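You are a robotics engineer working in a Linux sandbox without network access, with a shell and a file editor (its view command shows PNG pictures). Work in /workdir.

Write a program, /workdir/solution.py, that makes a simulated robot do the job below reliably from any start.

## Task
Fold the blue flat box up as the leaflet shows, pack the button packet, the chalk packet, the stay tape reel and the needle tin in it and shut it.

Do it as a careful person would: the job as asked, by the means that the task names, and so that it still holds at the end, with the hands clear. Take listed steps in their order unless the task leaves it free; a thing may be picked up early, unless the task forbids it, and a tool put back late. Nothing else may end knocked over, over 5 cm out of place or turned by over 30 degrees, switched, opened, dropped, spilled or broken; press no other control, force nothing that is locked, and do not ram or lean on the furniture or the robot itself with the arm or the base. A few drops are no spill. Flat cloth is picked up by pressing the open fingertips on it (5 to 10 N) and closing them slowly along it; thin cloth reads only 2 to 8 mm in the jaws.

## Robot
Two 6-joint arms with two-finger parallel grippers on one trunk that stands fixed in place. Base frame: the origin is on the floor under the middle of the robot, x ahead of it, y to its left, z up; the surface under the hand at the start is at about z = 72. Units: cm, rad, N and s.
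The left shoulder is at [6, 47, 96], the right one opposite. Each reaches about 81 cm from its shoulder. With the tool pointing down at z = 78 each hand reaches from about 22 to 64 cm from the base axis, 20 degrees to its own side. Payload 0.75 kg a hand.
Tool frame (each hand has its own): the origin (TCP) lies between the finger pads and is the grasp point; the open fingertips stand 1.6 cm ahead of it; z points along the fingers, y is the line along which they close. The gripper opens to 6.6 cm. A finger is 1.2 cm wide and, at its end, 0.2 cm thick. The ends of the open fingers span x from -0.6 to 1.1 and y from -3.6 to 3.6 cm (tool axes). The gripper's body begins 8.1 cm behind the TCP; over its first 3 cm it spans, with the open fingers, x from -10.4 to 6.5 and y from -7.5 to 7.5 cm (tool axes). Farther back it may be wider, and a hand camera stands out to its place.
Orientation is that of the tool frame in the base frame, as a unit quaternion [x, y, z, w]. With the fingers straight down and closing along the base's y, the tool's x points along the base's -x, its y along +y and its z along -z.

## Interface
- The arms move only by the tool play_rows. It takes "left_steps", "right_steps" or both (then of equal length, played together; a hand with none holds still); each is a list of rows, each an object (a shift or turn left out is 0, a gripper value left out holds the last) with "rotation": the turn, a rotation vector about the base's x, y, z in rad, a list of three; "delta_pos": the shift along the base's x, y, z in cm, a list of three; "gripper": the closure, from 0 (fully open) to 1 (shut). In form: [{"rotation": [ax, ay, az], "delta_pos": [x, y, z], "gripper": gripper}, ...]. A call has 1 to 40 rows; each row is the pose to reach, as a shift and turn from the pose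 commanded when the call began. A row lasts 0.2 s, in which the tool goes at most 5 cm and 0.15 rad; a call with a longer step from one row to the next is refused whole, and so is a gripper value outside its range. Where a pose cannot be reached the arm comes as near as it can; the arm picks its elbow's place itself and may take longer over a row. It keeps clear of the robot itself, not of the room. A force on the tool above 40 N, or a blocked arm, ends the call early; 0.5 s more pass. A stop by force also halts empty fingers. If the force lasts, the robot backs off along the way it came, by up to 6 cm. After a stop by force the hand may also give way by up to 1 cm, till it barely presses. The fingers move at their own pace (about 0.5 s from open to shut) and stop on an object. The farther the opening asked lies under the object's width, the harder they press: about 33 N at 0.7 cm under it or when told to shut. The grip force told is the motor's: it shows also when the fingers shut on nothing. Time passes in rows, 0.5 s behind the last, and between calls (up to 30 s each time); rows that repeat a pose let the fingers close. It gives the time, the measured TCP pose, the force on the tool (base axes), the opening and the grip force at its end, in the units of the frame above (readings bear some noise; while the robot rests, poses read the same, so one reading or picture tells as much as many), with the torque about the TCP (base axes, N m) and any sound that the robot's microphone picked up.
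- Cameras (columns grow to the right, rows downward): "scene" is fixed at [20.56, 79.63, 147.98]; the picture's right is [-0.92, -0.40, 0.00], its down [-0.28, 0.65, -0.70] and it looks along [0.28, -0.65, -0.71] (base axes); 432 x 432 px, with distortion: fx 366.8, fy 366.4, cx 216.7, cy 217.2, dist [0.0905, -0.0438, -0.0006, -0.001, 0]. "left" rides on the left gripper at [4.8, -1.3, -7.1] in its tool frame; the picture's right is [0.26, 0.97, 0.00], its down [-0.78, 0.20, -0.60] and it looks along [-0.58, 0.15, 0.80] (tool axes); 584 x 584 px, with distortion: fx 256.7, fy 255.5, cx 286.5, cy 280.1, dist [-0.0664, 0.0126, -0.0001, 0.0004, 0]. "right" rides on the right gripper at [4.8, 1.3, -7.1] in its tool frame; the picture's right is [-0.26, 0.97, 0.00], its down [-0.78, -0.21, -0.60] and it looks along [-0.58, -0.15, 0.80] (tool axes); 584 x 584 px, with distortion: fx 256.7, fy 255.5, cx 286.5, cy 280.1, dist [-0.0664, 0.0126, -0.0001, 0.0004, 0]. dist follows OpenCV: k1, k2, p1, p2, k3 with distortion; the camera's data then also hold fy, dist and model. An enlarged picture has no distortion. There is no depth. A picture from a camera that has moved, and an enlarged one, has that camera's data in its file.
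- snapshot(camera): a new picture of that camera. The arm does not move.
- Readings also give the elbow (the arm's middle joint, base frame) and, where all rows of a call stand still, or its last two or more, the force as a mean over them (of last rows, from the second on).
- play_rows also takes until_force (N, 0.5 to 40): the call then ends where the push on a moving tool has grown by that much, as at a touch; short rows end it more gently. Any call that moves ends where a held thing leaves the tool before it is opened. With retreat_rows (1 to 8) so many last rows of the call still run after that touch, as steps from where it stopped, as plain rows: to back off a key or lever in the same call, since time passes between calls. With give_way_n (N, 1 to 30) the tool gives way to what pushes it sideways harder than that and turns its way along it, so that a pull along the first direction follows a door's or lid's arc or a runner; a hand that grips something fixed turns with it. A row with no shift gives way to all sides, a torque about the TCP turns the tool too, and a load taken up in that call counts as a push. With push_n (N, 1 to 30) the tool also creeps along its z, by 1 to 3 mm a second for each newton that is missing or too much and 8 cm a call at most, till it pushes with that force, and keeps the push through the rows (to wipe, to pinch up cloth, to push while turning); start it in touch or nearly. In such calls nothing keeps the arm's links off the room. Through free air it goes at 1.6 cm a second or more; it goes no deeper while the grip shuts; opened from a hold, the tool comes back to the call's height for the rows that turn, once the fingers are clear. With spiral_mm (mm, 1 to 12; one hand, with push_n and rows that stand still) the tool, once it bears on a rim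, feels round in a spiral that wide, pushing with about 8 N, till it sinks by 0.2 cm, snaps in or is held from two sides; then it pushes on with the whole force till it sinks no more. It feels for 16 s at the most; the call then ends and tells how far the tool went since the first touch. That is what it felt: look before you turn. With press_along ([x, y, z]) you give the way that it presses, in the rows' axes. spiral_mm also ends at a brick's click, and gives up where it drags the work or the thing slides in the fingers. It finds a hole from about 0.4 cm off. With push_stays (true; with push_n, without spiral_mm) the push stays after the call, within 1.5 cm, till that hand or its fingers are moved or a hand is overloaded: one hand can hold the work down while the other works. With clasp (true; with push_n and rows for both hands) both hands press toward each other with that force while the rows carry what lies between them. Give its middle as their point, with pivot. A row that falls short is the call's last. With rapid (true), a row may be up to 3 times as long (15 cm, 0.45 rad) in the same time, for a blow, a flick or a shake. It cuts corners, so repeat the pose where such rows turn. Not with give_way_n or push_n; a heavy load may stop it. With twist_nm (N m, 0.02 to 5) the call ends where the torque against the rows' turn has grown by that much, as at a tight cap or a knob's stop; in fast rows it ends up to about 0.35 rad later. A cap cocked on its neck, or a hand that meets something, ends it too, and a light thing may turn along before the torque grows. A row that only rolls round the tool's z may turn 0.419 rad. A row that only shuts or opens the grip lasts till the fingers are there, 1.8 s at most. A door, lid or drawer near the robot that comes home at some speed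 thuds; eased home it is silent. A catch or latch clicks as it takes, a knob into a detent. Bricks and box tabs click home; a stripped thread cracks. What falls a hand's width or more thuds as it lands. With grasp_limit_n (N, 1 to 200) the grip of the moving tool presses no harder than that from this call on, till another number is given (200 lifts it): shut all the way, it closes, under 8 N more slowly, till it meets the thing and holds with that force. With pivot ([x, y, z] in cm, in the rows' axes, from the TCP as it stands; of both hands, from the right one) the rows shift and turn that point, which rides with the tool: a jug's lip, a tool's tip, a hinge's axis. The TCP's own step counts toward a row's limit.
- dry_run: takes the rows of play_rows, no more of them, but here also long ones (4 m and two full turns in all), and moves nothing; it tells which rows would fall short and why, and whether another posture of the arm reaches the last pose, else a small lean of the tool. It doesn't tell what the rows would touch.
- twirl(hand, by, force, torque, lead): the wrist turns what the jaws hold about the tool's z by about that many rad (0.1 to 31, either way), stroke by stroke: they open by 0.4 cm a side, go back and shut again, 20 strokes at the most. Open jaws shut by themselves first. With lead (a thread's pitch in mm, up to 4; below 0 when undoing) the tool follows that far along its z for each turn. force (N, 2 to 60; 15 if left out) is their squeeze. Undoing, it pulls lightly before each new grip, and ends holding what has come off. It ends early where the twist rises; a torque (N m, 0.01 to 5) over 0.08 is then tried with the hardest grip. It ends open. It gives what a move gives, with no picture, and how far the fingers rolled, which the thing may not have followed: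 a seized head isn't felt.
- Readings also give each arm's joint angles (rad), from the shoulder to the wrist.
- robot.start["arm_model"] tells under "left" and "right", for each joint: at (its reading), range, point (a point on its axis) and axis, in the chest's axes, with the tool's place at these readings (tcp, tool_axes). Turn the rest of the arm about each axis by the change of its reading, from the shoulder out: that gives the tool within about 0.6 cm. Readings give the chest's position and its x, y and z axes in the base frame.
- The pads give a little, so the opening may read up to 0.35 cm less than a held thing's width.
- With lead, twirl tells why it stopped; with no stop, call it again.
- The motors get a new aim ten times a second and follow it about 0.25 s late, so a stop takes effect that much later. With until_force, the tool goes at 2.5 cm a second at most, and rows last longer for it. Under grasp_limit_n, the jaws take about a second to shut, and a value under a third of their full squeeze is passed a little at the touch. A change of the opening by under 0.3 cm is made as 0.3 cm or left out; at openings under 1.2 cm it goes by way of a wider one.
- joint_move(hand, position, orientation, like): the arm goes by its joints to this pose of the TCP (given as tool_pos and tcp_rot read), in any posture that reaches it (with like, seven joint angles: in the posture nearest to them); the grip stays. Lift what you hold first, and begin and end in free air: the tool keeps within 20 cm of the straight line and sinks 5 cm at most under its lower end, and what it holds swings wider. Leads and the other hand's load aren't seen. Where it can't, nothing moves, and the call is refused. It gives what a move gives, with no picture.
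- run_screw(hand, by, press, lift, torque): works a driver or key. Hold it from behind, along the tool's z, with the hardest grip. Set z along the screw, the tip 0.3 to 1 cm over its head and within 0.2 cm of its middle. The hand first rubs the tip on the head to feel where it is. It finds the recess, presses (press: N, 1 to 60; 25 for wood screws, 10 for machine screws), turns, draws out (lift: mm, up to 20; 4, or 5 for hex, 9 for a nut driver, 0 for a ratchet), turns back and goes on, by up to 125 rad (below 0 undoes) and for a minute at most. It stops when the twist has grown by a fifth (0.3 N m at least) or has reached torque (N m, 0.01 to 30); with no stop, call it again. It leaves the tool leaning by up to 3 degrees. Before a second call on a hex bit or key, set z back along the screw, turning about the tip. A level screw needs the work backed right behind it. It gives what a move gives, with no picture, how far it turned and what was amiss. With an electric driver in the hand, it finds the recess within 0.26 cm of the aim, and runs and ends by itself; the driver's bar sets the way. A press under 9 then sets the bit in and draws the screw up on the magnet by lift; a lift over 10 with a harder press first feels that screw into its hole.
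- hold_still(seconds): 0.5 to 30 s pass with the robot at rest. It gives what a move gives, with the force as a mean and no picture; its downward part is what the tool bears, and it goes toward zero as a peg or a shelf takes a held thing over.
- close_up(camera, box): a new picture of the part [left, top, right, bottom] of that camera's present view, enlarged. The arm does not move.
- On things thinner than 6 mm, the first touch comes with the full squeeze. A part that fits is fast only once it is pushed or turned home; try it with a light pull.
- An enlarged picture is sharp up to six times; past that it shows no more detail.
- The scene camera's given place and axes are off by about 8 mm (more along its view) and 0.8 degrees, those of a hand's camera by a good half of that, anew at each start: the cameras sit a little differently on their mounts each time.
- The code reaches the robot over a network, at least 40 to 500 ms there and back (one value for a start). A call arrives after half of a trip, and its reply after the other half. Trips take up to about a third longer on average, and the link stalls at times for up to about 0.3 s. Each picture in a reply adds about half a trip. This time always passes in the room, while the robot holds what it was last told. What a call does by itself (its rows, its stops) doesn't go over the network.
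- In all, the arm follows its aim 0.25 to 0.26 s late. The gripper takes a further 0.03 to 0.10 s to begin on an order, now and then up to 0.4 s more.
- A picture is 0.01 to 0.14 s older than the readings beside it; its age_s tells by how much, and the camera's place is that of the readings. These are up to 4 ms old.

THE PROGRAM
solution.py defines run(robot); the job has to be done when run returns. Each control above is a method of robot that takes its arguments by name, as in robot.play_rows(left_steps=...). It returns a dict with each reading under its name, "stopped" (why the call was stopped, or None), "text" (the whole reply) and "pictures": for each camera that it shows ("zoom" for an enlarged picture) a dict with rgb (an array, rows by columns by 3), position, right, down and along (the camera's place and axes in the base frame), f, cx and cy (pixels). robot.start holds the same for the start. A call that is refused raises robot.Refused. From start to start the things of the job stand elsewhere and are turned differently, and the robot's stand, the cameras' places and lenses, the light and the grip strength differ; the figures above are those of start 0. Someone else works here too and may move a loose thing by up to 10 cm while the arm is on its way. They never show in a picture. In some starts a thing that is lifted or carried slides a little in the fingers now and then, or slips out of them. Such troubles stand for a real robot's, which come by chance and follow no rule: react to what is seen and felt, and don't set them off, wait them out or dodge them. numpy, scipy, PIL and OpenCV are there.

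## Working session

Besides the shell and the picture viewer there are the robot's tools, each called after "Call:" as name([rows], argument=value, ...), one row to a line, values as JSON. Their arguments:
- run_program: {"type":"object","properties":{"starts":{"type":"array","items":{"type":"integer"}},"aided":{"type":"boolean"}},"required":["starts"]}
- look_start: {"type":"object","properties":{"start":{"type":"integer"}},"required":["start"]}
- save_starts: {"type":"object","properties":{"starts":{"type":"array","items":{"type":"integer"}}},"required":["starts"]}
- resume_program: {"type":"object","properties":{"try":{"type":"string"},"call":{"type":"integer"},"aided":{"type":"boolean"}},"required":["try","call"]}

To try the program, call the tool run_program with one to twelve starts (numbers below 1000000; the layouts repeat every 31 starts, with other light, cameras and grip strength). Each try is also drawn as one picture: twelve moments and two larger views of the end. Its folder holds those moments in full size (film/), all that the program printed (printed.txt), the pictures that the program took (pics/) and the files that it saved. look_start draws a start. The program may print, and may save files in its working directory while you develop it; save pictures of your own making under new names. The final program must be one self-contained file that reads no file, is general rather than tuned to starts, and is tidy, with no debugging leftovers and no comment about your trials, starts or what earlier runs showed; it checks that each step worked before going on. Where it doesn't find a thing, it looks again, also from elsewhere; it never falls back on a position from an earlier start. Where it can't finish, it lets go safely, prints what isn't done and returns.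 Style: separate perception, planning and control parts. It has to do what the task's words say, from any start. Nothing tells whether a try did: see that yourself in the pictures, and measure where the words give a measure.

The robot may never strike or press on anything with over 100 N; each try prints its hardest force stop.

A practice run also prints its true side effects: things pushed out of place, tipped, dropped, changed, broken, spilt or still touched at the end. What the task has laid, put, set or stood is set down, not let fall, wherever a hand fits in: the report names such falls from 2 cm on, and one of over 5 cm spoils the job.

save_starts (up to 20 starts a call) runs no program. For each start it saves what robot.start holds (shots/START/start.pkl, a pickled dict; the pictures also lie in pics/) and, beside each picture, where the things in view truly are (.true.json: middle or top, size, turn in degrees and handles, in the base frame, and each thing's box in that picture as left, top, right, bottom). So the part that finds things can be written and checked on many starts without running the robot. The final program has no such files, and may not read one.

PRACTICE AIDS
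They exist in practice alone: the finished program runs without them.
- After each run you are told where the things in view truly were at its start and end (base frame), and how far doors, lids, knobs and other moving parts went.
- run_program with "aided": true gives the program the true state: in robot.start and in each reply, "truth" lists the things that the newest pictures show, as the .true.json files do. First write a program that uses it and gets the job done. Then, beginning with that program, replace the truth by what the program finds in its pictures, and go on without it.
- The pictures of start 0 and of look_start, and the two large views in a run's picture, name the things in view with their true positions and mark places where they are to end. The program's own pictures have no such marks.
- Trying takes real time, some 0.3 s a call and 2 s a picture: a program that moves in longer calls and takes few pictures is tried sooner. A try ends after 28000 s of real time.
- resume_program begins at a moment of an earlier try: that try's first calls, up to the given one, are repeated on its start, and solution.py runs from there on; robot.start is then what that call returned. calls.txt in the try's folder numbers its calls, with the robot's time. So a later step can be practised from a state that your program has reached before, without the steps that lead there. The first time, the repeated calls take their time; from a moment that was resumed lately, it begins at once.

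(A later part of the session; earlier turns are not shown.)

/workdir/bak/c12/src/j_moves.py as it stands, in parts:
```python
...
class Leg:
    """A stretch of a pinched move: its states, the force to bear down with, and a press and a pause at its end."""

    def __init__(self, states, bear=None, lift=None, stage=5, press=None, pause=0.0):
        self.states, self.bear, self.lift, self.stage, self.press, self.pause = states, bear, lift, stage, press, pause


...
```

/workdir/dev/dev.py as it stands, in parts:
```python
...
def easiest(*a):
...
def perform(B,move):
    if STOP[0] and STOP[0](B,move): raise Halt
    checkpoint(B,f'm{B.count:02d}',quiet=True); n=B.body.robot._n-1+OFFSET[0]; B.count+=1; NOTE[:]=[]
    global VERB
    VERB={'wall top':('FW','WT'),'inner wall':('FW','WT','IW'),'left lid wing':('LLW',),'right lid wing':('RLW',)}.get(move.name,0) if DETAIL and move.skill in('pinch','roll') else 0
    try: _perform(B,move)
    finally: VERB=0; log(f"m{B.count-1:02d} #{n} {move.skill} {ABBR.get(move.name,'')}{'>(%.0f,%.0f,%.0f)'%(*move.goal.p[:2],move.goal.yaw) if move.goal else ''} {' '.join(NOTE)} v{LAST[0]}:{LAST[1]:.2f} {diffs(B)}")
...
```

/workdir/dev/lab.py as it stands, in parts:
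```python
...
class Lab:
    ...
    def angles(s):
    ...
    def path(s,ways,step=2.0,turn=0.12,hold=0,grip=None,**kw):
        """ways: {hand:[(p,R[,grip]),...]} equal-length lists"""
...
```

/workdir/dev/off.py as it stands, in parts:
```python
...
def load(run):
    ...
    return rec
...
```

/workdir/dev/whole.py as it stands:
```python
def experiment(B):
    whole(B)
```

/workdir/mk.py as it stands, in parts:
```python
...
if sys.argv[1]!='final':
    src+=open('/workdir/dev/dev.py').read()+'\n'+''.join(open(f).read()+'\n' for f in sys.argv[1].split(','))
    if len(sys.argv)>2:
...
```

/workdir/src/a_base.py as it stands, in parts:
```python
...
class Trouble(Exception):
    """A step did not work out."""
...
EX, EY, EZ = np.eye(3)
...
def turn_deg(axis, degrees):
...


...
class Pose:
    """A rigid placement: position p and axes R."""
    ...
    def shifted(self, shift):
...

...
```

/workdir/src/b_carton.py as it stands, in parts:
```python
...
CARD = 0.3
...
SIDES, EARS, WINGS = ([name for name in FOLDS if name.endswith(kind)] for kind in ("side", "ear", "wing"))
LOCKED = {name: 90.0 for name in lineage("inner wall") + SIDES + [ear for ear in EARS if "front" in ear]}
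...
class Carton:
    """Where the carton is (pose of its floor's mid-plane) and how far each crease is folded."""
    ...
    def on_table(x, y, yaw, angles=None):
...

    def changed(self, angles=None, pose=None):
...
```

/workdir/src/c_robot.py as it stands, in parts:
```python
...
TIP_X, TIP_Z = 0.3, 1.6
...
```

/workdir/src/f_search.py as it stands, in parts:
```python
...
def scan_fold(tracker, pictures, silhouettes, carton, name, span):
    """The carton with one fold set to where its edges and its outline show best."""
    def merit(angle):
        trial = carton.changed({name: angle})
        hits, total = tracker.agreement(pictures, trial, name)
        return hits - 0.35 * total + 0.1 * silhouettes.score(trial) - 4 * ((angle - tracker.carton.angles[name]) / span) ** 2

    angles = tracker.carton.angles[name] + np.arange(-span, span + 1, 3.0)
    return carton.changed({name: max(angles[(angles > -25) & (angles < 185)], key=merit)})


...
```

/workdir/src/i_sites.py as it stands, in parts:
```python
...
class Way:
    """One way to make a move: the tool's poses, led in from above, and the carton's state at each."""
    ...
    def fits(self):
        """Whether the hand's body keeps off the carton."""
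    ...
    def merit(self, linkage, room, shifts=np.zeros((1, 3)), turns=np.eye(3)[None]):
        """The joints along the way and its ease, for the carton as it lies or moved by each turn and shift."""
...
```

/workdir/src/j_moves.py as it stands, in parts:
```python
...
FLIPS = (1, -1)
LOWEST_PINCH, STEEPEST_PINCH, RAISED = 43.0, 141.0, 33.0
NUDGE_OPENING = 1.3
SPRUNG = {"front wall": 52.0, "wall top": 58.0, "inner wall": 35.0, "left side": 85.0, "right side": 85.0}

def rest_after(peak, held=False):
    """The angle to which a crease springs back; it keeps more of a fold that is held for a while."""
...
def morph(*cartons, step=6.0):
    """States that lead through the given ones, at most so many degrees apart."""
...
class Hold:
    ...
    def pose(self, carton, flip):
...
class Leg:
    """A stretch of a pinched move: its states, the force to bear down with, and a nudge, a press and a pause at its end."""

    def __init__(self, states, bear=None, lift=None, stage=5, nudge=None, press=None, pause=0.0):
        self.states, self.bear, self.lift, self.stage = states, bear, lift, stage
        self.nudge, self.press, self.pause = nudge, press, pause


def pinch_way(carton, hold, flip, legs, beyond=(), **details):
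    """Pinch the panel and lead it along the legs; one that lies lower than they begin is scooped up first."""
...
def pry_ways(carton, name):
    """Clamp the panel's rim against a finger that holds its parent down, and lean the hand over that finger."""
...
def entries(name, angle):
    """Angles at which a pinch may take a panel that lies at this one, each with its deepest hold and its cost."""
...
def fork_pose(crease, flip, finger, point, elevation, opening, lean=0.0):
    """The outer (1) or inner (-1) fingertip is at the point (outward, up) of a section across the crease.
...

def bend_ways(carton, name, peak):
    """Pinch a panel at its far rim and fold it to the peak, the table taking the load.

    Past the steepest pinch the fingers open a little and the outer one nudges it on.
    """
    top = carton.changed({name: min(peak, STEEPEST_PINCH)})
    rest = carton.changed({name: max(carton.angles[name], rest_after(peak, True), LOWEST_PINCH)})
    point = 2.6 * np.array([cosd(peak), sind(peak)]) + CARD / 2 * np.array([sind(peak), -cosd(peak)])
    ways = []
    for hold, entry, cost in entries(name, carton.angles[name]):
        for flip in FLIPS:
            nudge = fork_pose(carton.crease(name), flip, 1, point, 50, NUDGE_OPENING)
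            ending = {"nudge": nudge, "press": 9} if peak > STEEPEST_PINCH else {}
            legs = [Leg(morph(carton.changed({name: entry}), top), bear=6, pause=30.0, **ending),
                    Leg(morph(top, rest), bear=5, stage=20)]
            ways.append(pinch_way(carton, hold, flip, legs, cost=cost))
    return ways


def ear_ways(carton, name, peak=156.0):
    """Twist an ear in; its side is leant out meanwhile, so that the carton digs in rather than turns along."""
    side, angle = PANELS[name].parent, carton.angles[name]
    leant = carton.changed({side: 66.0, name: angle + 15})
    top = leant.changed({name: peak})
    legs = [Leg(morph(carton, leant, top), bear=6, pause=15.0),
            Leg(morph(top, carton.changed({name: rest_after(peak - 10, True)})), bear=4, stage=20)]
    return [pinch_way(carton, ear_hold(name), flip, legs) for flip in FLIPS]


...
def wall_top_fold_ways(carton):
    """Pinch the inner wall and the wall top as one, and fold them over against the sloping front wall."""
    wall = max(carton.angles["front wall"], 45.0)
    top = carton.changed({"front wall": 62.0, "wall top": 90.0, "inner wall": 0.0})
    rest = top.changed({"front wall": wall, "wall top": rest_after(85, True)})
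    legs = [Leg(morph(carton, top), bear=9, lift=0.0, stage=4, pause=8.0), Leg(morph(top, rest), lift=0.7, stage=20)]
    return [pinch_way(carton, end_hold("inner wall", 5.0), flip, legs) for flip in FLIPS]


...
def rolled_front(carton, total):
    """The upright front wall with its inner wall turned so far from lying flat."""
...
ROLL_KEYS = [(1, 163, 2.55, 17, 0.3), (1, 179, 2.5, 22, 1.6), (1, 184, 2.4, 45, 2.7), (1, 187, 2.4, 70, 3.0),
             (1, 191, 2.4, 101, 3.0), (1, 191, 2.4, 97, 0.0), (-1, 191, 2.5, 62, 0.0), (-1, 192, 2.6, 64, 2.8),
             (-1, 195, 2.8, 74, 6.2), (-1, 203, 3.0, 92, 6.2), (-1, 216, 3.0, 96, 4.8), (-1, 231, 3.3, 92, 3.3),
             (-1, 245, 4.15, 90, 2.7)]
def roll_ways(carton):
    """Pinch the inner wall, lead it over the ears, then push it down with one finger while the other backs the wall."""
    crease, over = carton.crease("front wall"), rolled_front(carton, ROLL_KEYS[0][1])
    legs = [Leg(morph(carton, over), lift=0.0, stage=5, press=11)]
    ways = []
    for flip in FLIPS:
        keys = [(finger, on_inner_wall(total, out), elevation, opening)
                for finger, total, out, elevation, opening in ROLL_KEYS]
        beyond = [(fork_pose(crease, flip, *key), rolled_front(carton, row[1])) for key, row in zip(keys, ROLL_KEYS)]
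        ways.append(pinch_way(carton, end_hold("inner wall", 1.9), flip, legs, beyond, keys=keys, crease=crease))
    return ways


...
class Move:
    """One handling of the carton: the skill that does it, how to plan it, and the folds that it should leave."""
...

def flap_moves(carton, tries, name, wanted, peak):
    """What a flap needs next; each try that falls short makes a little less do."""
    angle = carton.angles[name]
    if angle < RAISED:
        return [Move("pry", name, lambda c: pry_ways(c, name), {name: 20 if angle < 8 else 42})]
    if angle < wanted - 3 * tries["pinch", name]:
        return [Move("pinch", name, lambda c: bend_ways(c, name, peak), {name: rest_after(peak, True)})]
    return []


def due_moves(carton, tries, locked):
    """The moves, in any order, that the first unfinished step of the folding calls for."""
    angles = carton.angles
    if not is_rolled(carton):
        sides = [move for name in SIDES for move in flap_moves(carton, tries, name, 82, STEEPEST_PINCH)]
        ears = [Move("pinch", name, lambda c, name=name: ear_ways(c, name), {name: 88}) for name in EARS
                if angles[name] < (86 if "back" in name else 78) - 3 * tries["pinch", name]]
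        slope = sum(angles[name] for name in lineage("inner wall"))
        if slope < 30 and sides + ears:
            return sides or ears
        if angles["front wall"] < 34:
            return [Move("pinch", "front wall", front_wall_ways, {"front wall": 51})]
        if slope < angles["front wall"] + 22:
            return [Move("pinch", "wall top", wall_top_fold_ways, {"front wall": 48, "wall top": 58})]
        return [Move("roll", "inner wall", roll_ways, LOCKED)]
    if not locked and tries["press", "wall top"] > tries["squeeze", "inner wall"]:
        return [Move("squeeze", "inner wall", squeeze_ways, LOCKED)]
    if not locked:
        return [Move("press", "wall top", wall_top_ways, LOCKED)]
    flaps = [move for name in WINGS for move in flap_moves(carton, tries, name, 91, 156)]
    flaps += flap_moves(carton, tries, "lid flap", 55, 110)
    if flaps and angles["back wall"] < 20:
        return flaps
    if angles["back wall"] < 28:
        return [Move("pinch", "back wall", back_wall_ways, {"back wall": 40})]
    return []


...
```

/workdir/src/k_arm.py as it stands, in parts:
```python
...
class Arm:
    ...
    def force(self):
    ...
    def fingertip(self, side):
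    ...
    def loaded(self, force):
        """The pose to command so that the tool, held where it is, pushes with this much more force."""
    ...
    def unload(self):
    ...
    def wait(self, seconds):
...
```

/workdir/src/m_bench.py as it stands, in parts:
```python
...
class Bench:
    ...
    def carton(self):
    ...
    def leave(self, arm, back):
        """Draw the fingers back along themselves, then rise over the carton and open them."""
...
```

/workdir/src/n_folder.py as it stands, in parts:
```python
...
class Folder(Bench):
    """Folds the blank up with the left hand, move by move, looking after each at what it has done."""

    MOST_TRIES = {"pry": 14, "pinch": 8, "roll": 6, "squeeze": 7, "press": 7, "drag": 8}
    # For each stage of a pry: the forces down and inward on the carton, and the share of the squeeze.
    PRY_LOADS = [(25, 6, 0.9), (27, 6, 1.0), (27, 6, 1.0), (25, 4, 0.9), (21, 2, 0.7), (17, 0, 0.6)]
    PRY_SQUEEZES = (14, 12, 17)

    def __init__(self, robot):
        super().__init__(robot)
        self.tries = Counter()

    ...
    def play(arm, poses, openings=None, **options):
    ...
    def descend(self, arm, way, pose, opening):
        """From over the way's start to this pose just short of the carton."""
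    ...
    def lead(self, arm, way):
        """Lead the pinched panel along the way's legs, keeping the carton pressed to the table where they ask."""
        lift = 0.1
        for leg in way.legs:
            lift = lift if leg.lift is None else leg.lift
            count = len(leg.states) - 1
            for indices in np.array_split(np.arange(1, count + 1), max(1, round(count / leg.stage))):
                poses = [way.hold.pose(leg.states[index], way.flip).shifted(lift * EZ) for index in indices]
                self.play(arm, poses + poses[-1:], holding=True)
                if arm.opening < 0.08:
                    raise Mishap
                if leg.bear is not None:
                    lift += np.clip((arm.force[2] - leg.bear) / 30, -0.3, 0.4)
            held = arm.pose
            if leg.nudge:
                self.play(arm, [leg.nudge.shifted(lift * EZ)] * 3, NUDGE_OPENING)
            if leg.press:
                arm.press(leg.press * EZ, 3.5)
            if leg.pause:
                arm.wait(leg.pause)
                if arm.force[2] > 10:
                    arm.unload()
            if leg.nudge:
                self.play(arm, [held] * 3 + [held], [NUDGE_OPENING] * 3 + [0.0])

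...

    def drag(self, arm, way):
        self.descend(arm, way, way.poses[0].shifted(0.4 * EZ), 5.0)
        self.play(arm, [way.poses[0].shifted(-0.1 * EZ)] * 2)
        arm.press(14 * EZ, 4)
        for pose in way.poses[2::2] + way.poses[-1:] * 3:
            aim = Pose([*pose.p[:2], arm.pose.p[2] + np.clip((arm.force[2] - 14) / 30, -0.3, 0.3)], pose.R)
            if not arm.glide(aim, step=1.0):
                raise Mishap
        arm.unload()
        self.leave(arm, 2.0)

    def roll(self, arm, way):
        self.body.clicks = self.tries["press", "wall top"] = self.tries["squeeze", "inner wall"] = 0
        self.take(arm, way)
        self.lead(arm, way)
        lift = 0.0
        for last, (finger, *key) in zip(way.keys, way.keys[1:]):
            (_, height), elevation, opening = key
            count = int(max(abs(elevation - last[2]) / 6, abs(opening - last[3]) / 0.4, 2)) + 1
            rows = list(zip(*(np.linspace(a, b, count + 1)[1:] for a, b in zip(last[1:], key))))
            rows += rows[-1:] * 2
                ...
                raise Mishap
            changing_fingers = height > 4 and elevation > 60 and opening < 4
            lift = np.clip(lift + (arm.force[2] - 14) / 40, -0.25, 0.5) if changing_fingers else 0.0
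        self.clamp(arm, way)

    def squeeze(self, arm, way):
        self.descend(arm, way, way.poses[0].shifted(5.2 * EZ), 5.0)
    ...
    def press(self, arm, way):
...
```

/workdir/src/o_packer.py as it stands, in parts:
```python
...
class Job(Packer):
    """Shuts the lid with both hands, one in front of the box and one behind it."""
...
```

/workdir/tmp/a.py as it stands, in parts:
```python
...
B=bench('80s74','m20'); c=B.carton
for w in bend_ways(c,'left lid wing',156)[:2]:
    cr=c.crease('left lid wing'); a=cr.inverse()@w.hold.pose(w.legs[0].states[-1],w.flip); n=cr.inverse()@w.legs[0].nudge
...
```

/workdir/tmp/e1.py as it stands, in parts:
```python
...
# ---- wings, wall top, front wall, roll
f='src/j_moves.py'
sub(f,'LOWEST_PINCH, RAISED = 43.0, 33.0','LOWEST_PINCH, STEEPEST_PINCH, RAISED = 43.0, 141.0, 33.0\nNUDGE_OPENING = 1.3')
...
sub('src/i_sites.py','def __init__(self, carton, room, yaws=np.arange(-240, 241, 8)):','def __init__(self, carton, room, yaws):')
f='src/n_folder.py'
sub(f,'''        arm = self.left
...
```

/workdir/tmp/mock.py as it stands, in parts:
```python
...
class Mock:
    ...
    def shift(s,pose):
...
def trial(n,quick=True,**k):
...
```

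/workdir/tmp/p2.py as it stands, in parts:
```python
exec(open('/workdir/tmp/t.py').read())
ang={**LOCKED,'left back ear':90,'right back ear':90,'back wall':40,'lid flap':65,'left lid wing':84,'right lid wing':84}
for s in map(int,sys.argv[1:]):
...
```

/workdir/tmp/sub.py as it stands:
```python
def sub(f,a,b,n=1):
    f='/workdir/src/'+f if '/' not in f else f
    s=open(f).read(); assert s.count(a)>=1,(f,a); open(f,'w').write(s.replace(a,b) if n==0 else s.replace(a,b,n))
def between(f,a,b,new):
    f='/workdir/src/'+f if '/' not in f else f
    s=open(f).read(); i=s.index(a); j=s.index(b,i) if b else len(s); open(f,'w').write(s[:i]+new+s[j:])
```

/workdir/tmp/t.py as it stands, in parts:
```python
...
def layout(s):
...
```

```bash
cd /workdir && cat > tmp/ed1.py <<'EOF'
import sys; sys.path.insert(0,'tmp')
from sub import sub, between
J='src/j_moves.py'; N='src/n_folder.py'
sub(J,'NUDGE_OPENING = 1.3\n','')
sub(J,'''the force to bear down with, and a nudge, a press and a pause at its end."""

    def __init__(self, states, bear=None, lift=None, stage=5, nudge=None, press=None, pause=0.0):
        self.states, self.bear, self.lift, self.stage = states, bear, lift, stage
        self.nudge, self.press, self.pause = nudge, press, pause''','''the force to bear down with, and a press and a pause at its end."""

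    def __init__(self, states, bear=None, lift=None, stage=5, press=None, pause=0.0):
        self.states, self.bear, self.lift, self.stage = states, bear, lift, stage
        self.press, self.pause = press, pause''')
s=open(J).read()
a=s.index('def bend_ways'); b=s.index('def ear_ways')
s=s[:a]+'''def bend_ways(carton, name, peak):
    """Pinch a panel at its far rim and fold it to the peak, the table taking the load."""
    top = carton.changed({name: peak})
    rest = carton.changed({name: max(carton.angles[name], rest_after(peak, True), LOWEST_PINCH)})
    return [pinch_way(carton, hold, flip, [Leg(morph(carton.changed({name: entry}), top), bear=6, pause=30.0),
                                           Leg(morph(top, rest), bear=5, stage=20)], cost=cost)
            for hold, entry, cost in entries(name, carton.angles[name]) for flip in FLIPS]


def overbend_ways(carton, name, narrowest):
    """One fingertip pins the lid while the other one closes toward it and lays the wing over farther than a pinch can."""
    keys, crease = [(82, 6.4), (70, 5.4), (60, 4.5), (60, 3.5), (60, 2.5), (60, narrowest)], carton.crease(name)
    return [Way([fork_pose(crease, flip, -1, (-4.0, CARD), *key) for key in keys], [carton] * len(keys), 4.5,
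                flip=flip, openings=[opening for _, opening in keys]) for flip in FLIPS]


'''+s[b:]
open(J,'w').write(s)
sub(J,'''    wall = max(carton.angles["front wall"], 45.0)
    top = carton.changed({"front wall": 62.0, "wall top": 90.0, "inner wall": 0.0})
    rest = top.changed({"front wall": wall, "wall top": rest_after(85, True)})
    legs = [Leg(morph(carton, top), bear=9, lift=0.0, stage=4, pause=8.0), Leg(morph(top, rest), lift=0.7, stage=20)]''',
'''    top = carton.changed({"front wall": 62.0, "wall top": 90.0, "inner wall": 0.0})
    rest = top.changed({"front wall": max(carton.angles["front wall"], 45.0), "wall top": 57.0})
    legs = [Leg(morph(carton, top), bear=9, lift=0.0, stage=4), Leg(morph(top, rest), lift=0.6, stage=20)]''')
sub(J,'''    """Pinch the inner wall, lead it over the ears, then push it down with one finger while the other backs the wall."""
    crease, over = carton.crease("front wall"), rolled_front(carton, ROLL_KEYS[0][1])
    legs = [Leg(morph(carton, over), lift=0.0, stage=5, press=11)]
    ways = []''','''    """Pinch the inner wall, lead it over the ears, then push it down with one finger while the other backs the wall.

    The tray slides ahead of the pinch until it is pressed down; only then does a further push right the front wall.
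    """
    over = [rolled_front(carton.changed(pose=carton.pose @ Pose(slip * EY)), ROLL_KEYS[0][1]) for slip in (0, 0.55, 1.1)]
    legs = [Leg(morph(carton, over[0]), lift=0.0, press=15), Leg(over)]
    crease, ways = over[-1].crease("front wall"), []''')
sub(J,'''rolled_front(carton, row[1])) for key, row''','''rolled_front(over[-1], row[1])) for key, row''')
s=open(J).read()
a=s.index('def flap_moves'); b=s.index('def due_moves')
s=s[:a]+'''def flap_moves(carton, tries, name, wanted, peak):
    """What a flap needs next; each try that falls short makes a little less do."""
    angle = carton.angles[name]
    if angle < RAISED:
        return [Move("pry", name, lambda c: pry_ways(c, name), {name: 20 if angle < 8 else 42})]
    if angle < wanted - 3 * tries["pinch", name]:
        return [Move("pinch", name, lambda c: bend_ways(c, name, peak), {name: rest_after(peak, True)})]
    if name in WINGS and angle < 91 - 2 * (tried := tries["overbend", name]):
        return [Move("overbend", name, lambda c: overbend_ways(c, name, max(1.0, 1.8 - 0.3 * tried)), {name: 94})]
    return []


'''+s[b:]
open(J,'w').write(s)
sub(J,'flap_moves(carton, tries, name, 91, 156)','flap_moves(carton, tries, name, 72, STEEPEST_PINCH)')
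sub(J,'''{"front wall": 48, "wall top": 58})]
''','''{"front wall": 50, "wall top": 48})]
        if angles["inner wall"] > 52:
            raise Trouble("the inner wall has sprung back bent and no longer slides over the ears")
''')
sub(N,'"roll": 6, "squeeze"','"overbend": 6, "roll": 6, "squeeze"')
sub(N,'''            held = arm.pose
            if leg.nudge:
                self.play(arm, [leg.nudge.shifted(lift * EZ)] * 3, NUDGE_OPENING)
            if leg.press:
                arm.press(leg.press * EZ, 3.5)
''','''            if leg.press:
                arm.press(leg.press * EZ, 3.5)
                lift = arm.pose.p[2] - way.hold.pose(leg.states[-1], way.flip).p[2]
''')
sub(N,'''            if leg.nudge:
                self.play(arm, [held] * 3 + [held], [NUDGE_OPENING] * 3 + [0.0])
''','')
sub(N,'''    def drag(self, arm, way):''','''    def overbend(self, arm, way):
        def move_to(index):
            """Keep the pinning fingertip at its height, but for what its force calls for."""
            lift = arm.fingertip(way.flip)[2] - pin[2] + np.clip((arm.force[2] - 13) / 40, -0.3, 0.3)
            self.play(arm, [way.poses[index].shifted(lift * EZ)] * 3, way.openings[index])

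        pin = way.poses[0]([TIP_X, way.flip * way.openings[0] / 2, TIP_Z])
        self.descend(arm, way, way.poses[0].shifted(0.4 * EZ), way.openings[0])
        self.play(arm, [way.poses[0].shifted(-0.3 * EZ)] * 2)
        arm.press(13 * EZ, 3.5)
        for index in range(1, len(way.poses)):
            move_to(index)
        arm.wait(30)
        for index in (-3, 2):
            move_to(index)
        arm.unload()
        self.play(arm, [way.poses[0].shifted(1.0 * EZ)] * 2, way.openings[0])
        self.leave(arm, 4.0)

    def drag(self, arm, way):''')
sub(N,'''            changing_fingers = height > 4 and elevation > 60 and opening < 4
            lift = np.clip(lift + (arm.force[2] - 14) / 40, -0.25, 0.5) if changing_fingers else 0.0
''','''            changing_fingers = height > 4 and elevation > 60 and opening < 4
            lift = np.clip(lift + (arm.force[2] - 14) / 40, -0.25, 0.5) if changing_fingers else 0.0
            if finger < 0 and elevation > 80:
                lift = arm.loaded(max(0.0, arm.force[2] - 7) * EZ).p[2] - arm.pose.p[2]
''')
sub('src/f_search.py','max(angles[(angles > -25) & (angles < 185)], key=merit)','max(np.unique(np.clip(angles, -25, 120)), key=merit)')
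EOF
python3 tmp/ed1.py && grep -n "def tool_at" -A8 src/*.py && grep -n "JOINT_STIFFNESS" src/*.py | head -3
```

```text
src/h_reach.py:16:def tool_at(tip, z, y):
src/h_reach.py-17-    """The tool pose with the middle between the fingertips at this point."""
src/h_reach.py-18-    R = axes_from(z, y)
src/h_reach.py-19-    return Pose(tip - R @ [TIP_X, 0, TIP_Z], R)
src/h_reach.py-20-
src/h_reach.py-21-
src/h_reach.py-22-def map_values(grid, points):
src/h_reach.py-23-    cells = np.int32((points[..., :2] - GRID_ORIGIN) / CELL + 0.5)
src/h_reach.py-24-    return grid[np.clip(cells[..., 1], 0, len(grid) - 1), np.clip(cells[..., 0], 0, grid.shape[1] - 1)]
src/c_robot.py:6:JOINT_STIFFNESS = np.array([45.0, 265.0, 227.0, 30.0, 45.0, 10.0])
src/k_arm.py:110:        return self.linkage.tool(self.joints + torques / JOINT_STIFFNESS) @ tool.inverse() @ self.pose
```

```bash
cd /workdir && cat > tmp/ed2.py <<'EOF'
import sys; sys.path.insert(0,'tmp')
from sub import sub, between
J='src/j_moves.py'; N='src/n_folder.py'
s=open(J).read()
a=s.index('def overbend_ways'); b=s.index('def ear_ways')
s=s[:a]+'''def overbend_ways(carton, name, narrowest):
    """One fingertip pins the lid while the other closes toward it and lays the wing over farther than a pinch can."""
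    crease, pin, openings = carton.crease(name), (-4.0, CARD), np.linspace(6.4, narrowest, 13)
    keys = list(zip(np.interp(openings, [4.5, 6.4], [60, 82]), openings))
    return [Way([fork_pose(crease, flip, -1, pin, *key) for key in keys], [carton] * len(keys), 4.5,
                flip=flip, openings=openings, pin=crease([pin[0], 0, pin[1]])) for flip in FLIPS]


'''+s[b:]
open(J,'w').write(s)
s=open(N).read()
a=s.index('    def overbend'); b=s.index('    def drag')
s=s[:a]+'''    def overbend(self, arm, way):
        def run_through(indices):
            for stage in np.array_split(indices, 4):
                lift = arm.fingertip(way.flip)[2] - way.pin[2] + np.clip((arm.force[2] - 14) / 40, -0.3, 0.3)
                rows = [*stage, stage[-1], stage[-1]]
                self.play(arm, [way.poses[row].shifted(lift * EZ) for row in rows], way.openings[rows])

        self.descend(arm, way, way.poses[0].shifted(0.4 * EZ), way.openings[0])
        self.play(arm, [way.poses[0].shifted(-0.3 * EZ)] * 2)
        arm.press(14 * EZ, 3.5)
        run_through(np.arange(1, len(way.poses)))
        arm.wait(30)
        run_through(np.arange(len(way.poses) - 1)[::-1])
        arm.unload()
        self.leave(arm, 4.5)

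'''+s[b:]
open(N,'w').write(s)
sub('dev/dev.py',"move.skill in('pinch','roll')","(move.skill in('overbend','roll') or move.name=='wall top' and move.skill=='pinch')")
EOF
python3 tmp/ed2.py && ./mk.py dev/pk.py,dev/whole.py && (time python3 -u tmp/mock.py "trial(5,False)" 2>&1 | tail -50 | cut -c1-150)
```

```text
Still running in the background as job /tmp/bash_jobs.1000/dade7263e87c (pid 16204).
```

```bash
ps aux --sort=-%cpu | head -5 | cut -c1-200; cat /tmp/bash_jobs.1000/dade7263e87c/stdout | tail; cd /workdir; cat tmp/mock.py | head -80
```

```text
USER       PID %CPU %MEM    VSZ   RSS TTY      STAT START   TIME COMMAND
root         1  0.2  0.3  67164 15212 ?        S<Ll  2026   3:57 /process_api --firecracker-init --addr 0.0.0.0:2024 --max-ws-buffer-size 32768 --block-local-connections --log-vsock-port 5002 --contro
root     16216  0.1  0.0      0     0 ?        I    02:22   0:01 [kdamond.0]
"offline stand-in: ideal kinematics, flat-shaded pictures; for logic errors only"
exec(open('/workdir/tmp/t.py').read())
import traceback
COL={'button packet':(190,40,40),'needle tin':(50,140,110),'chalk packet':(225,215,150),'stay tape reel':(228,228,225)}
class Mock:
    class Refused(Exception): pass
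    def __init__(s,n,slips=(),moves=()):
        B=layout(n); s.T=B.T; s.start=st=pickle.load(open(f'/workdir/shots/{n}/start.pkl','rb')); s.L=B.tracker.linkages; s.M=B.tracker.mounts; s.first=B.first
        s.carton=B.carton; s.board=Pose([*B.board.p[:2],BOARD_Z],B.board.R); s.edge=B.room.edge; s.r={k:v for k,v in st.items() if k!='pictures'}
        s.q={h:B.body.joints(h) for h in s.L}; s.w={h:6.6 for h in s.L}; s.g={h:0 for h in s.L}; s.items=wanted_items(); s.held=None; s.n=0; s.stop=0.22; s.slips=list(slips); s.moves=list(moves); s.lifts=0; s.text=''
        for k,i in enumerate(s.items):
            t=s.T.get(i.name); i.pose=Pose([*t['centre'][:2],BOARD_Z],turn_deg(EZ,t['yaw']))
        s.sync(); st.update(s.r); st['pictures']={c:s.pic(c) for c in('scene','left','right')}
    def tool(s,h): return s.L[h].tool(s.q[h])
    def ground(s,p,item=None):
        z=TABLE_Z
        if (np.abs(s.carton.pose.inverse()(p)[:2])<[9.2,7.4]).all(): z+=CARD
        elif np.abs(s.board.inverse()(p)[:2]).max()<8.5: z=BOARD_Z
        return max([z]+[o.pose.p[2]+1.7 for o in s.items if item and o is not item and np.linalg.norm((o.pose.p-p)[:2])<2.5])
    def sync(s):
        for h in s.L:
            P=s.tool(h); s.r.update({h+'_tool_pos':P.p,h+'_tcp_rot':Rotation.from_matrix(P.R).as_quat(),h+'_joint angles':np.insert(s.q[h],2,0),h+'_grip_width':s.w[h],h+'_grip_force':s.g[h],h+'_wrist_force':np.zeros(3),h+'_wrist_torque':np.zeros(3)})
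    def reply(s,stopped=None,**k):
        s.sync(); s.n+=1; t,s.text=s.text,''; return {**s.r,'stopped':stopped,'text':t,**k}
    def drop(s):
        i=s.held[1]; z=s.ground(i.pose.p,i); print(f'      {i.name} released {i.pose.p[2]-z:.1f} above',s.carton.pose.inverse()(i.pose.p).round(1)); i.pose=Pose([*i.pose.p[:2],z],turn_deg(EZ,i.pose.yaw)); s.held=None
    def play_rows(s,left_steps=None,right_steps=None,**o):
        h='left' if left_steps else 'right'; A=s.tool(h); rows=left_steps or right_steps; assert len(rows)<=40; last=A
        for r in rows:
            P=Pose(A.p+r['delta_pos'],turn(r['rotation'])@A.R); assert np.linalg.norm(P.p-last.p)<5 and np.linalg.norm(rotvec_of(P.R@last.R.T))<.15; last=P
            s.q[h]=s.L[h].nearest(s.L[h].solve(P.p,P.R)[0],s.q[h])
            if s.held and s.held[0]==h:
                s.held[1].pose=P@s.held[2]
                if s.slips and s.slips[0][0]==s.lifts and np.linalg.norm(P.p-s.from_)>s.slips[0][1]:
                    s.slips.pop(0); print('      SLIP'); s.drop(); s.w[h]=0; return s.reply('the held thing left the tool')
            if 'gripper' in r:
                w=6.6*(1-r['gripper']); near=[i for i in s.items if np.linalg.norm(i.pose([0,0,1.7])-P.p)<1.6]; floor=s.stop
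                if near and (s.w[h]>4.6 or s.held): floor=near[0].width
                if near and w<floor>3 and not s.held: s.held=(h,near[0],P.inverse()@near[0].pose); s.lifts+=1; s.from_=P.p
                if s.held and s.held[0]==h and w>floor: s.drop()
                s.w[h]=max(w,floor); s.g[h]=10*(w<floor)
        return s.reply()
    def joint_move(s,hand,position,orientation,like):
        s.q[hand]=np.array(like)[JOINTS]
        if s.moves and s.moves[0][0](s):
            _,k,d=s.moves.pop(0); print('      MOVER',k,d)
            if k=='box': s.shift(Pose([*d,0])@s.carton.pose)
            else: i=s.items[k]; p=i.pose.p+[*d,0]; i.pose=Pose([*p[:2],s.ground(p,i)],i.pose.R)
        return s.reply()
    def shift(s,pose):
        for i in s.items:
            if is_inside(i,s.carton): i.pose=pose@s.carton.pose.inverse()@i.pose
        s.carton=s.carton.changed(pose=pose)
    def hold_still(s,seconds): assert .5<=seconds<=30; return s.reply()
    def snapshot(s,camera): return s.reply(pictures={camera:s.pic(camera)})
    def close_up(s,camera,box): return s.reply(pictures={'zoom':s.pic(camera,box)})
    def pic(s,c,box=None):
        f=s.first[c]; P=f.pose if c=='scene' else s.tool(c)@s.M[c]; d=dict(position=P.p,down=P.R[:,1],along=P.R[:,2],f=f.focal[0],fy=f.focal[1],cx=f.centre[0],cy=f.centre[1],dist=f.dist); V=copy.copy(f)
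        if box: k=f.size[0]/(box[2]-box[0]); V.focal=f.focal*k; V.centre=(f.centre-box[:2])*k; V.dist=np.zeros(5); d.update(f=V.focal[0],fy=V.focal[1],cx=V.centre[0],cy=V.centre[1],dist=V.dist)
        ray=V.rays(np.stack(np.meshgrid(*[np.arange(0,f.size[0],4.)]*2),-1)+1.5,P); hit=P.p+ray*((72-P.p[2])/np.minimum(ray[...,2:],-1e-3))
        im=cv2.resize(np.uint8(np.where((hit[...,:1]>s.edge)&(hit[...,:1]<68)&(np.abs(hit[...,1:2]-10)<62),(70,125,85),(150,130,150))),tuple(f.size))
        def poly(c3,col):
            pts=np.linspace(c3,np.roll(c3,-1,0),6,endpoint=False,axis=1).reshape(-1,3); pts=pts[P.inverse()(pts)[:,2]>.5]
            if len(pts)>2: cv2.fillPoly(im,[np.int32(np.clip(V.project(pts,P),-2e3,2e3)*16)],tuple(map(float,col)),cv2.LINE_AA,4)
        poly(s.board(rectangle(17,17)),(170,135,90)); faces=[]
        for n,pl in s.carton.placements().items():
            side=np.sign((P.p-pl.p)@pl.R[:,2]); c3=s.carton.corners()[n]+side*pl.R[:,2]*CARD/2
            faces.append((1e3 if n=='floor' else np.linalg.norm(c3.mean(0)-P.p),c3,np.array([50,90,200])*(.75+.3*side*pl.R[:,2]@unit([.5,.3,1]))))
        for i in s.items:
            o=i.outline()[0] if i.is_round else rectangle(i.length,i.width); top=i.pose(o+1.7*EZ); dist=np.linalg.norm(top.mean(0)-P.p)
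            faces+=[(dist+.1+k/100,top-k*.17*EZ,np.array(COL[i.name])*.6) for k in range(1,11)]+[(dist,top,COL[i.name])]
        for _,c3,col in sorted(faces,key=lambda t:-t[0]): poly(c3,col)
        if c!='scene': V.hidden=V.hidden*0; V.hide_fingers(s.M[c],s.w[c],1); im[V.fingers>0]=60
        return {**d,'rgb':im}
def trial(n,quick=True,**k):
    R=Mock(n,**k); P=Folder.perform; S={}
    for name in Folder.MOST_TRIES:
        def skill(B,arm,way,f=getattr(Folder,name),name=name):
            m=S['m']; R.stop=0.9 if name=='squeeze' or getattr(getattr(way,'hold',0),'thickness',0) else 0.22 if name!='pry' else 0
            if name=='roll':
```

```bash
cd /workdir; kill -- -$(cat /tmp/bash_jobs.1000/dade7263e87c/pid); pkill -f mock.py; sed -n 80,110p tmp/mock.py; cat > tmp/ob.py <<'EOF'
exec(open('/workdir/tmp/t.py').read())
import time
B=layout(5); L=B.tracker.linkages['left']
for (x,y,yaw) in [(44.8,43,170),(39,35.9,-28),(45,36,-154)]:
    c=Carton.on_table(x,y,yaw,{**LOCKED,'left back ear':88,'right back ear':88,'left lid wing':83,'right lid wing':83})
    for n in WINGS:
        ws=overbend_ways(c,n,1.8); print(x,y,yaw,n,[w.fits() for w in ws],[round(float(w.merit(L,B.room)[1][0]),2) for w in ws], easiest(bend_ways(c.changed({n:45}),n,141),L,B.room,B.left.joints)[2])
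EOF
timeout 100 python3 tmp/ob.py
```

```text
            if name=='roll':
                c=Folder.clamp; l=Folder.lead
                Job.lead=lambda *a:(l(*a),setattr(R,'stop',0)); Job.clamp=lambda *a:(setattr(R,'stop',.9),c(*a))
            f(B,arm,way); R.stop=0; R.carton=R.carton.changed(m.outcome)
            if name=='roll': R.text='heard: click, click'; del Job.lead,Job.clamp
            if m.goal: R.shift(m.goal)
        setattr(Job,name,skill)
    def perform(B,m): S['m']=m; P(B,m); print(f'#{R.n}',m.hand[0],m.key,f'({B.carton.pose.p[0]:.0f},{B.carton.pose.p[1]:.0f},{B.carton.pose.yaw:.0f})') if m.goal or not quick else 0
    def transfer(B,item,arm,way): print(f'#{R.n} transfer',item.name,arm.hand); Packer.transfer(B,item,arm,way); print('      ->',item.place and item.place.p.round(1))
    def search(B,items,first): n=R.n; Packer.search(B,items,first); print(f'#{n}-{R.n} search',[i.name for i in items],'missing',[i.name for i in B.items if not i.pose])
    Job.perform=perform; Job.transfer=transfer; Job.search=search
    tr,cl,lg=Job.trace,Job.close_lid,Bench.let_go
    def trace(B,keys,step):
        tr(B,keys,step); R.carton=R.carton.changed(SHUT if S.get('t') else AJAR)
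        if len(keys)>4: S['t']=1; R.carton=R.carton.changed(SHUT)
    def let_go(B): print('LET GO',sys.exc_info()[1]); lg(B)
    Job.trace=trace; Job.let_go=let_go
    if quick:
        def fold(B):
            R.carton=R.carton.changed({**LOCKED,**dict.fromkeys(EARS+WINGS,90),'lid flap':64,'back wall':39}); R.shift(Pose([38,38,72.15],turn_deg(EZ,quick if quick is not True else -25))); B.tracker.carton=R.carton; B.body.clicks=2
        Job.fold=fold
    t=time.time()
    try: run(R)
    except Exception: traceback.print_exc()
    print('calls',R.n,f'{time.time()-t:.0f}s',[(is_inside(i,R.carton),*R.carton.pose.inverse()(i.pose.p).round(1).tolist()) for i in R.items]); Job.trace=tr
    if quick: del Job.fold
    return R
if __name__=='__main__': R=eval(sys.argv[1])
44.8 43 170 left lid wing [np.True_, np.True_] [-0.32, 0.65] 0.22442520310202158
44.8 43 170 right lid wing [np.True_, np.True_] [0.81, 0.83] 0.17672945322178896
39 35.9 -28 left lid wing [np.True_, np.True_] [-0.15, -0.15] -0.6926339237036455
39 35.9 -28 right lid wing [np.True_, np.True_] [-0.13, -0.24] -1.0702710645619005
45 36 -154 left lid wing [np.True_, np.True_] [-0.21, -0.13] -0.863950887476246
45 36 -154 right lid wing [np.True_, np.True_] [-0.32, -0.23] -0.9669045895222933
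```

```bash
cd /workdir; cat > tmp/mq.py <<'EOF'
src=open('/workdir/tmp/mock.py').read().replace("if __name__=='__main__': R=eval(sys.argv[1])","")
exec(src)
def survey(B):
    R=B.body.robot; L=layout(5); B.room=L.room; B.board=L.board
    R.carton=R.carton.changed({**dict.fromkeys(SIDES,84),**dict.fromkeys(EARS,88),'front wall':51,'left lid wing':83,'right lid wing':83,'lid flap':64}); R.shift(Pose([44,43,72.15],turn_deg(EZ,170))); B.tracker.carton=R.carton
Job.survey=survey; Job.pack=lambda B:0; Job.shut=lambda B:0
trial(5,False)
EOF
timeout 170 python3 -u tmp/mq.py 2>&1 | cut -c1-150
```

```text
#16 l ('pinch', 'floor') (38,22,-30)
#42 l ('pinch', 'wall top') (38,22,-30)
#84 l ('roll', 'inner wall') (38,22,-30)
```

```bash
cd /workdir; sed -i 's/^trial(5,False)/import faulthandler; faulthandler.dump_traceback_later(45,repeat=True)\n_p=print\ndef print(*a): _p(time.strftime("%M:%S"),*a)\nprint("go"); trial(5,False)/' tmp/mq.py; timeout 100 python3 -u tmp/mq.py 2>&1 | cut -c1-150; uptime; ps aux --sort=-%cpu | head -4 | cut -c1-150
```

```text
36:41 go
36:50 #16 l ('pinch', 'floor') (38,22,-30)
Timeout (0:00:45)!
Thread 0x00007f204b4cc780 (most recent call first):
  File "<string>", line 98 in inside_polygon
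  File "<string>", line 465 in visible_rim
  File "<string>", line 490 in edge_evidence
  File "<string>", line 650 in agreement
  File "<string>", line 770 in merit
  File "<string>", line 774 in scan_fold
  File "<string>", line 784 in follow_carton
  File "<string>", line 2122 in look
  File "<string>", line 2202 in perform
  File "<string>", line 87 in perform
  File "<string>", line 2183 in fold
  File "<string>", line 2704 in persist
  File "<string>", line 2723 in run
  File "<string>", line 102 in trial
  File "/workdir/tmp/mq.py", line 10 in <module>
38:01 #42 l ('pinch', 'wall top') (38,22,-30)
Timeout (0:00:45)!
Thread 0x00007f204b4cc780 (most recent call first):
  File "<string>", line 98 in inside_polygon
  File "<string>", line 465 in visible_rim
  File "<string>", line 490 in edge_evidence
  File "<string>", line 650 in agreement
  File "<string>", line 770 in merit
  File "<string>", line 774 in scan_fold
  File "<string>", line 784 in follow_carton
  File "<string>", line 2122 in look
  File "<string>", line 2202 in perform
  File "<string>", line 87 in perform
  File "<string>", line 2183 in fold
  File "<string>", line 2704 in persist
  File "<string>", line 2723 in run
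  File "<string>", line 102 in trial
  File "/workdir/tmp/mq.py", line 10 in <module>
 02:38:20 up 1 day,  8:51,  0 users,  load average: 1.03, 1.08, 0.76
USER       PID %CPU %MEM    VSZ   RSS TTY      STAT START   TIME COMMAND
root         1  0.2  0.3  67172 15220 ?        S<Ll  2026   3:58 /process_api --firecracker-init --addr 0.0.0.0:2024 --max-ws-buffer-size 32768 --bloc
root     16216  0.1  0.0      0     0 ?        I    02:22   0:01 [kdamond.0]
```

```bash
cd /workdir; sed -i "s/'front wall':51,/**LOCKED,/; s/import faulthandler; faulthandler.dump_traceback_later(45,repeat=True)//" tmp/mq.py; sed -i "s/B.tracker.carton=R.carton$/B.tracker.carton=R.carton; B.body.clicks=2; B.tries['press','wall top']=1/" tmp/mq.py; timeout 70 python3 -u tmp/mq.py 2>&1 | cut -c1-150
```

```text
38:48 go
38:51 #27 l ('overbend', 'left lid wing') (44,43,170)
39:34 #61 l ('overbend', 'right lid wing') (44,43,170)
```

Call:
run_program(starts=[74,64], aided=true)

```text
start 74: the program ran to its end; ended at 2030 s after 1025 calls; force stops 1, the hardest at 46 N; side effects: none; picture: runs/083_start74/film.png
truly, at the start (base frame, cm): blue flat box middle [27.1, 32.8, 72.1], turned -71.0 degrees; button packet middle [26.9, 8.6, 73.6], turned -101.0 degrees; blue flat box inside top [27.3, 32.9, 72.3], turned -71.0 degrees; chalk packet middle [33.7, -1.4, 73.6], turned -101.0 degrees; stay tape reel middle [25.3, 0.2, 73.6], turned -101.0 degrees; needle tin middle [35.3, 7.0, 73.6], turned -101.0 degrees; trimmings board middle [30.3, 3.6, 72.4], turned -101.0 degrees; blue flat box right front ear middle [21.5, 18.7, 72.1], turned to -0.0 degrees (shut 90.0, open 0.0); blue flat box right side middle [31.0, 22.0, 72.1], turned to 0.0 degrees (shut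 90.0, open 0.0); blue flat box back wall middle [36.3, 36.1, 72.1], turned to -0.0 degrees (shut 90.0, open 0.0); blue flat box right back ear middle [40.1, 25.2, 72.1], turned to 0.0 degrees (shut 90.0, open 0.0); blue flat box left back ear middle [32.5, 46.9, 72.1], turned to 0.0 degrees (shut 90.0, open 0.0); blue flat box left side middle [23.3, 43.7, 72.1], turned to 0.0 degrees (shut 90.0, open 0.0); blue flat box lid middle [45.1, 39.2, 72.1], turned to -0.0 degrees (shut 90.0, open 0.0); blue flat box front wall middle [17.9, 29.6, 72.1], turned to -0.0 degrees (shut 90.0, open 0.0); blue flat box left lid wing middle [41.9, 49.2, 72.1], turned to 0.0 degrees (shut 90.0, open 0.0)
truly, at the end (base frame, cm): blue flat box middle [30.4, 23.5, 72.1], turned 173.0 degrees; button packet middle [33.8, 19.4, 73.1], turned -6.0 degrees; blue flat box inside top [30.3, 23.4, 72.3], turned 173.0 degrees; chalk packet middle [34.6, 25.1, 73.1], turned -97.0 degrees; stay tape reel middle [26.7, 26.2, 73.1], turned -48.0 degrees; needle tin middle [26.3, 20.2, 73.1], turned 75.0 degrees; blue flat box wall top middle [31.2, 30.6, 76.8], turned to 92.0 degrees (shut 90.0, open 0.0); blue flat box right front ear middle [25.0, 31.3, 74.5], turned to 89.6 degrees (shut 90.0, open 0.0); blue flat box front wall middle [31.2, 30.9, 74.5], turned to 89.4 degrees (shut 90.0, open 0.0); blue flat box inner wall middle [31.1, 30.2, 74.5], turned to 87.1 degrees (shut 90.0, open 0.0); blue flat box lid flap middle [31.1, 29.8, 74.5], turned to 85.5 degrees (shut 90.0, open 0.0); blue flat box lid middle [30.3, 22.8, 76.6], turned to 94.2 degrees (shut 90.0, open 0.0); work basket middle [54.5, -33.0, 76.5], turned 0.0 degrees; blue flat box right side middle [21.2, 24.6, 74.5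], turned to 89.5 degrees (shut 90.0, open 0.0); blue flat box right lid wing middle [21.8, 24.1, 74.9], turned to 94.3 degrees (shut 90.0, open 0.0); beige shorts middle [56.6, -32.4, 75.7], its own corners (two of the hem, then the upper outer ends) [[57.6, -27.8, 72.5], [44.6, -28.7, 72.5], [44.8, -39.2, 73.0], [59.6, -41.7, 72.6]], the middle of its top edge [49.0, -34.4, 72.5], 18% lying open
truly, parts that move: blue flat box right front ear turns from 90 (shut) to 0 (open) degrees: -0 at the start, -8.3 to 147.6 on the way, 89.6 at the end; blue flat box right side turns from 90 (shut) to 0 (open) degrees: 0 at the start, 0 to 140.1 on the way, 89.5 at the end; blue flat box back wall turns from 90 (shut) to 0 (open) degrees: -0 at the start, -1.3 to 90.6 on the way, 87.4 at the end; blue flat box right back ear turns from 90 (shut) to 0 (open) degrees: 0 at the start, -8.6 to 150.9 on the way, 89.4 at the end; blue flat box left back ear turns from 90 (shut) to 0 (open) degrees: 0 at the start, -8.2 to 151.7 on the way, 89.4 at the end; blue flat box left side turns from 90 (shut) to 0 (open) degrees: 0 at the start, 0 to 140 on the way, 89.5 at the end; blue flat box lid turns from 90 (shut) to 0 (open) degrees: -0 at the start, -1.1 to 94.2 on the way, 94.2 at the end; blue flat box front wall turns from 90 (shut) to 0 (open) degrees: -0 at the start, -0 to 92 on the way, 89.4 at the end

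start 64: the program ran to its end; ended at 2390 s after 1166 calls; force stops 1, the hardest at 44 N; side effects: none; picture: runs/083_start64/film.png
truly, at the start (base frame, cm): blue flat box middle [41.8, 26.8, 72.1], turned -20.0 degrees; button packet middle [40.3, -6.9, 73.6], turned -167.0 degrees; blue flat box inside top [41.8, 26.9, 72.3], turned -20.0 degrees; chalk packet middle [33.9, -17.3, 73.6], turned -167.0 degrees; stay tape reel middle [31.9, -8.9, 73.6], turned -167.0 degrees; needle tin middle [42.3, -15.3, 73.6], turned -167.0 degrees; trimmings board middle [37.1, -12.1, 72.4], turned -167.0 degrees; blue flat box inner wall middle [36.6, 12.6, 72.1], turned to 0.0 degrees (shut 90.0, open 0.0); blue flat box wall top middle [37.5, 15.0, 72.1], turned to -0.0 degrees (shut 90.0, open 0.0); blue flat box front wall middle [38.4, 17.6, 72.1], turned to -0.0 degrees (shut 90.0, open 0.0); blue flat box left front ear middle [27.6, 21.3, 72.1], turned to -0.0 degrees (shut 90.0, open 0.0); blue flat box right front ear middle [49.2, 13.5, 72.1], turned to -0.0 degrees (shut 90.0, open 0.0); blue flat box left side middle [30.9, 30.7, 72.1], turned to 0.0 degrees (shut 90.0, open 0.0); blue flat box right side middle [52.6, 22.9, 72.1], turned to 0.0 degrees (shut 90.0, open 0.0); blue flat box back wall middle [45.1, 36.0, 72.1], turned to -0.0 degrees (shut 90.0, open 0.0); blue flat box left back ear middle [34.2, 39.8, 72.1], turned to 0.0 degrees (shut 90.0, open 0.0)
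truly, at the end (base frame, cm): blue flat box middle [32.3, 6.8, 72.1], turned -4.0 degrees; button packet middle [36.2, 9.5, 73.1], turned 175.0 degrees; blue flat box inside top [32.3, 7.0, 72.3], turned -4.0 degrees; chalk packet middle [27.5, 4.6, 73.1], turned 87.0 degrees; stay tape reel middle [35.4, 4.5, 73.1], turned -174.0 degrees; needle tin middle [28.6, 11.2, 73.1], turned -171.0 degrees; work basket middle [59.5, -43.0, 76.5], turned 0.0 degrees; beige shorts middle [61.6, -42.4, 75.7], its own corners (two of the hem, then the upper outer ends) [[62.6, -37.8, 72.5], [49.6, -38.7, 72.5], [49.8, -49.2, 73.0], [64.6, -51.7, 72.6]], the middle of its top edge [54.0, -44.4, 72.5], 18% lying open; trimmings board middle [37.1, -12.1, 72.4], turned -167.0 degrees
truly, parts that move: blue flat box inner wall turns from 90 (shut) to 0 (open) degrees: 0 at the start, -6 to 105.5 on the way, 87.6 at the end; blue flat box wall top turns from 90 (shut) to 0 (open) degrees: -0 at the start, -1 to 111.1 on the way, 91.5 at the end; blue flat box front wall turns from 90 (shut) to 0 (open) degrees: -0 at the start, -0 to 91.7 on the way, 89.4 at the end; blue flat box left front ear turns from 90 (shut) to 0 (open) degrees: -0 at the start, -8.3 to 150.6 on the way, 89.6 at the end; blue flat box right front ear turns from 90 (shut) to 0 (open) degrees: -0 at the start, -9.5 to 145.4 on the way, 89.6 at the end; blue flat box left side turns from 90 (shut) to 0 (open) degrees: 0 at the start, 0 to 140.1 on the way, 89.3 at the end; blue flat box right side turns from 90 (shut) to 0 (open) degrees: 0 at the start, 0 to 140.7 on the way, 89.3 at the end; blue flat box back wall turns from 90 (shut) to 0 (open) degrees: -0 at the start, -1.8 to 90.6 on the way, 87.4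 at the end
```

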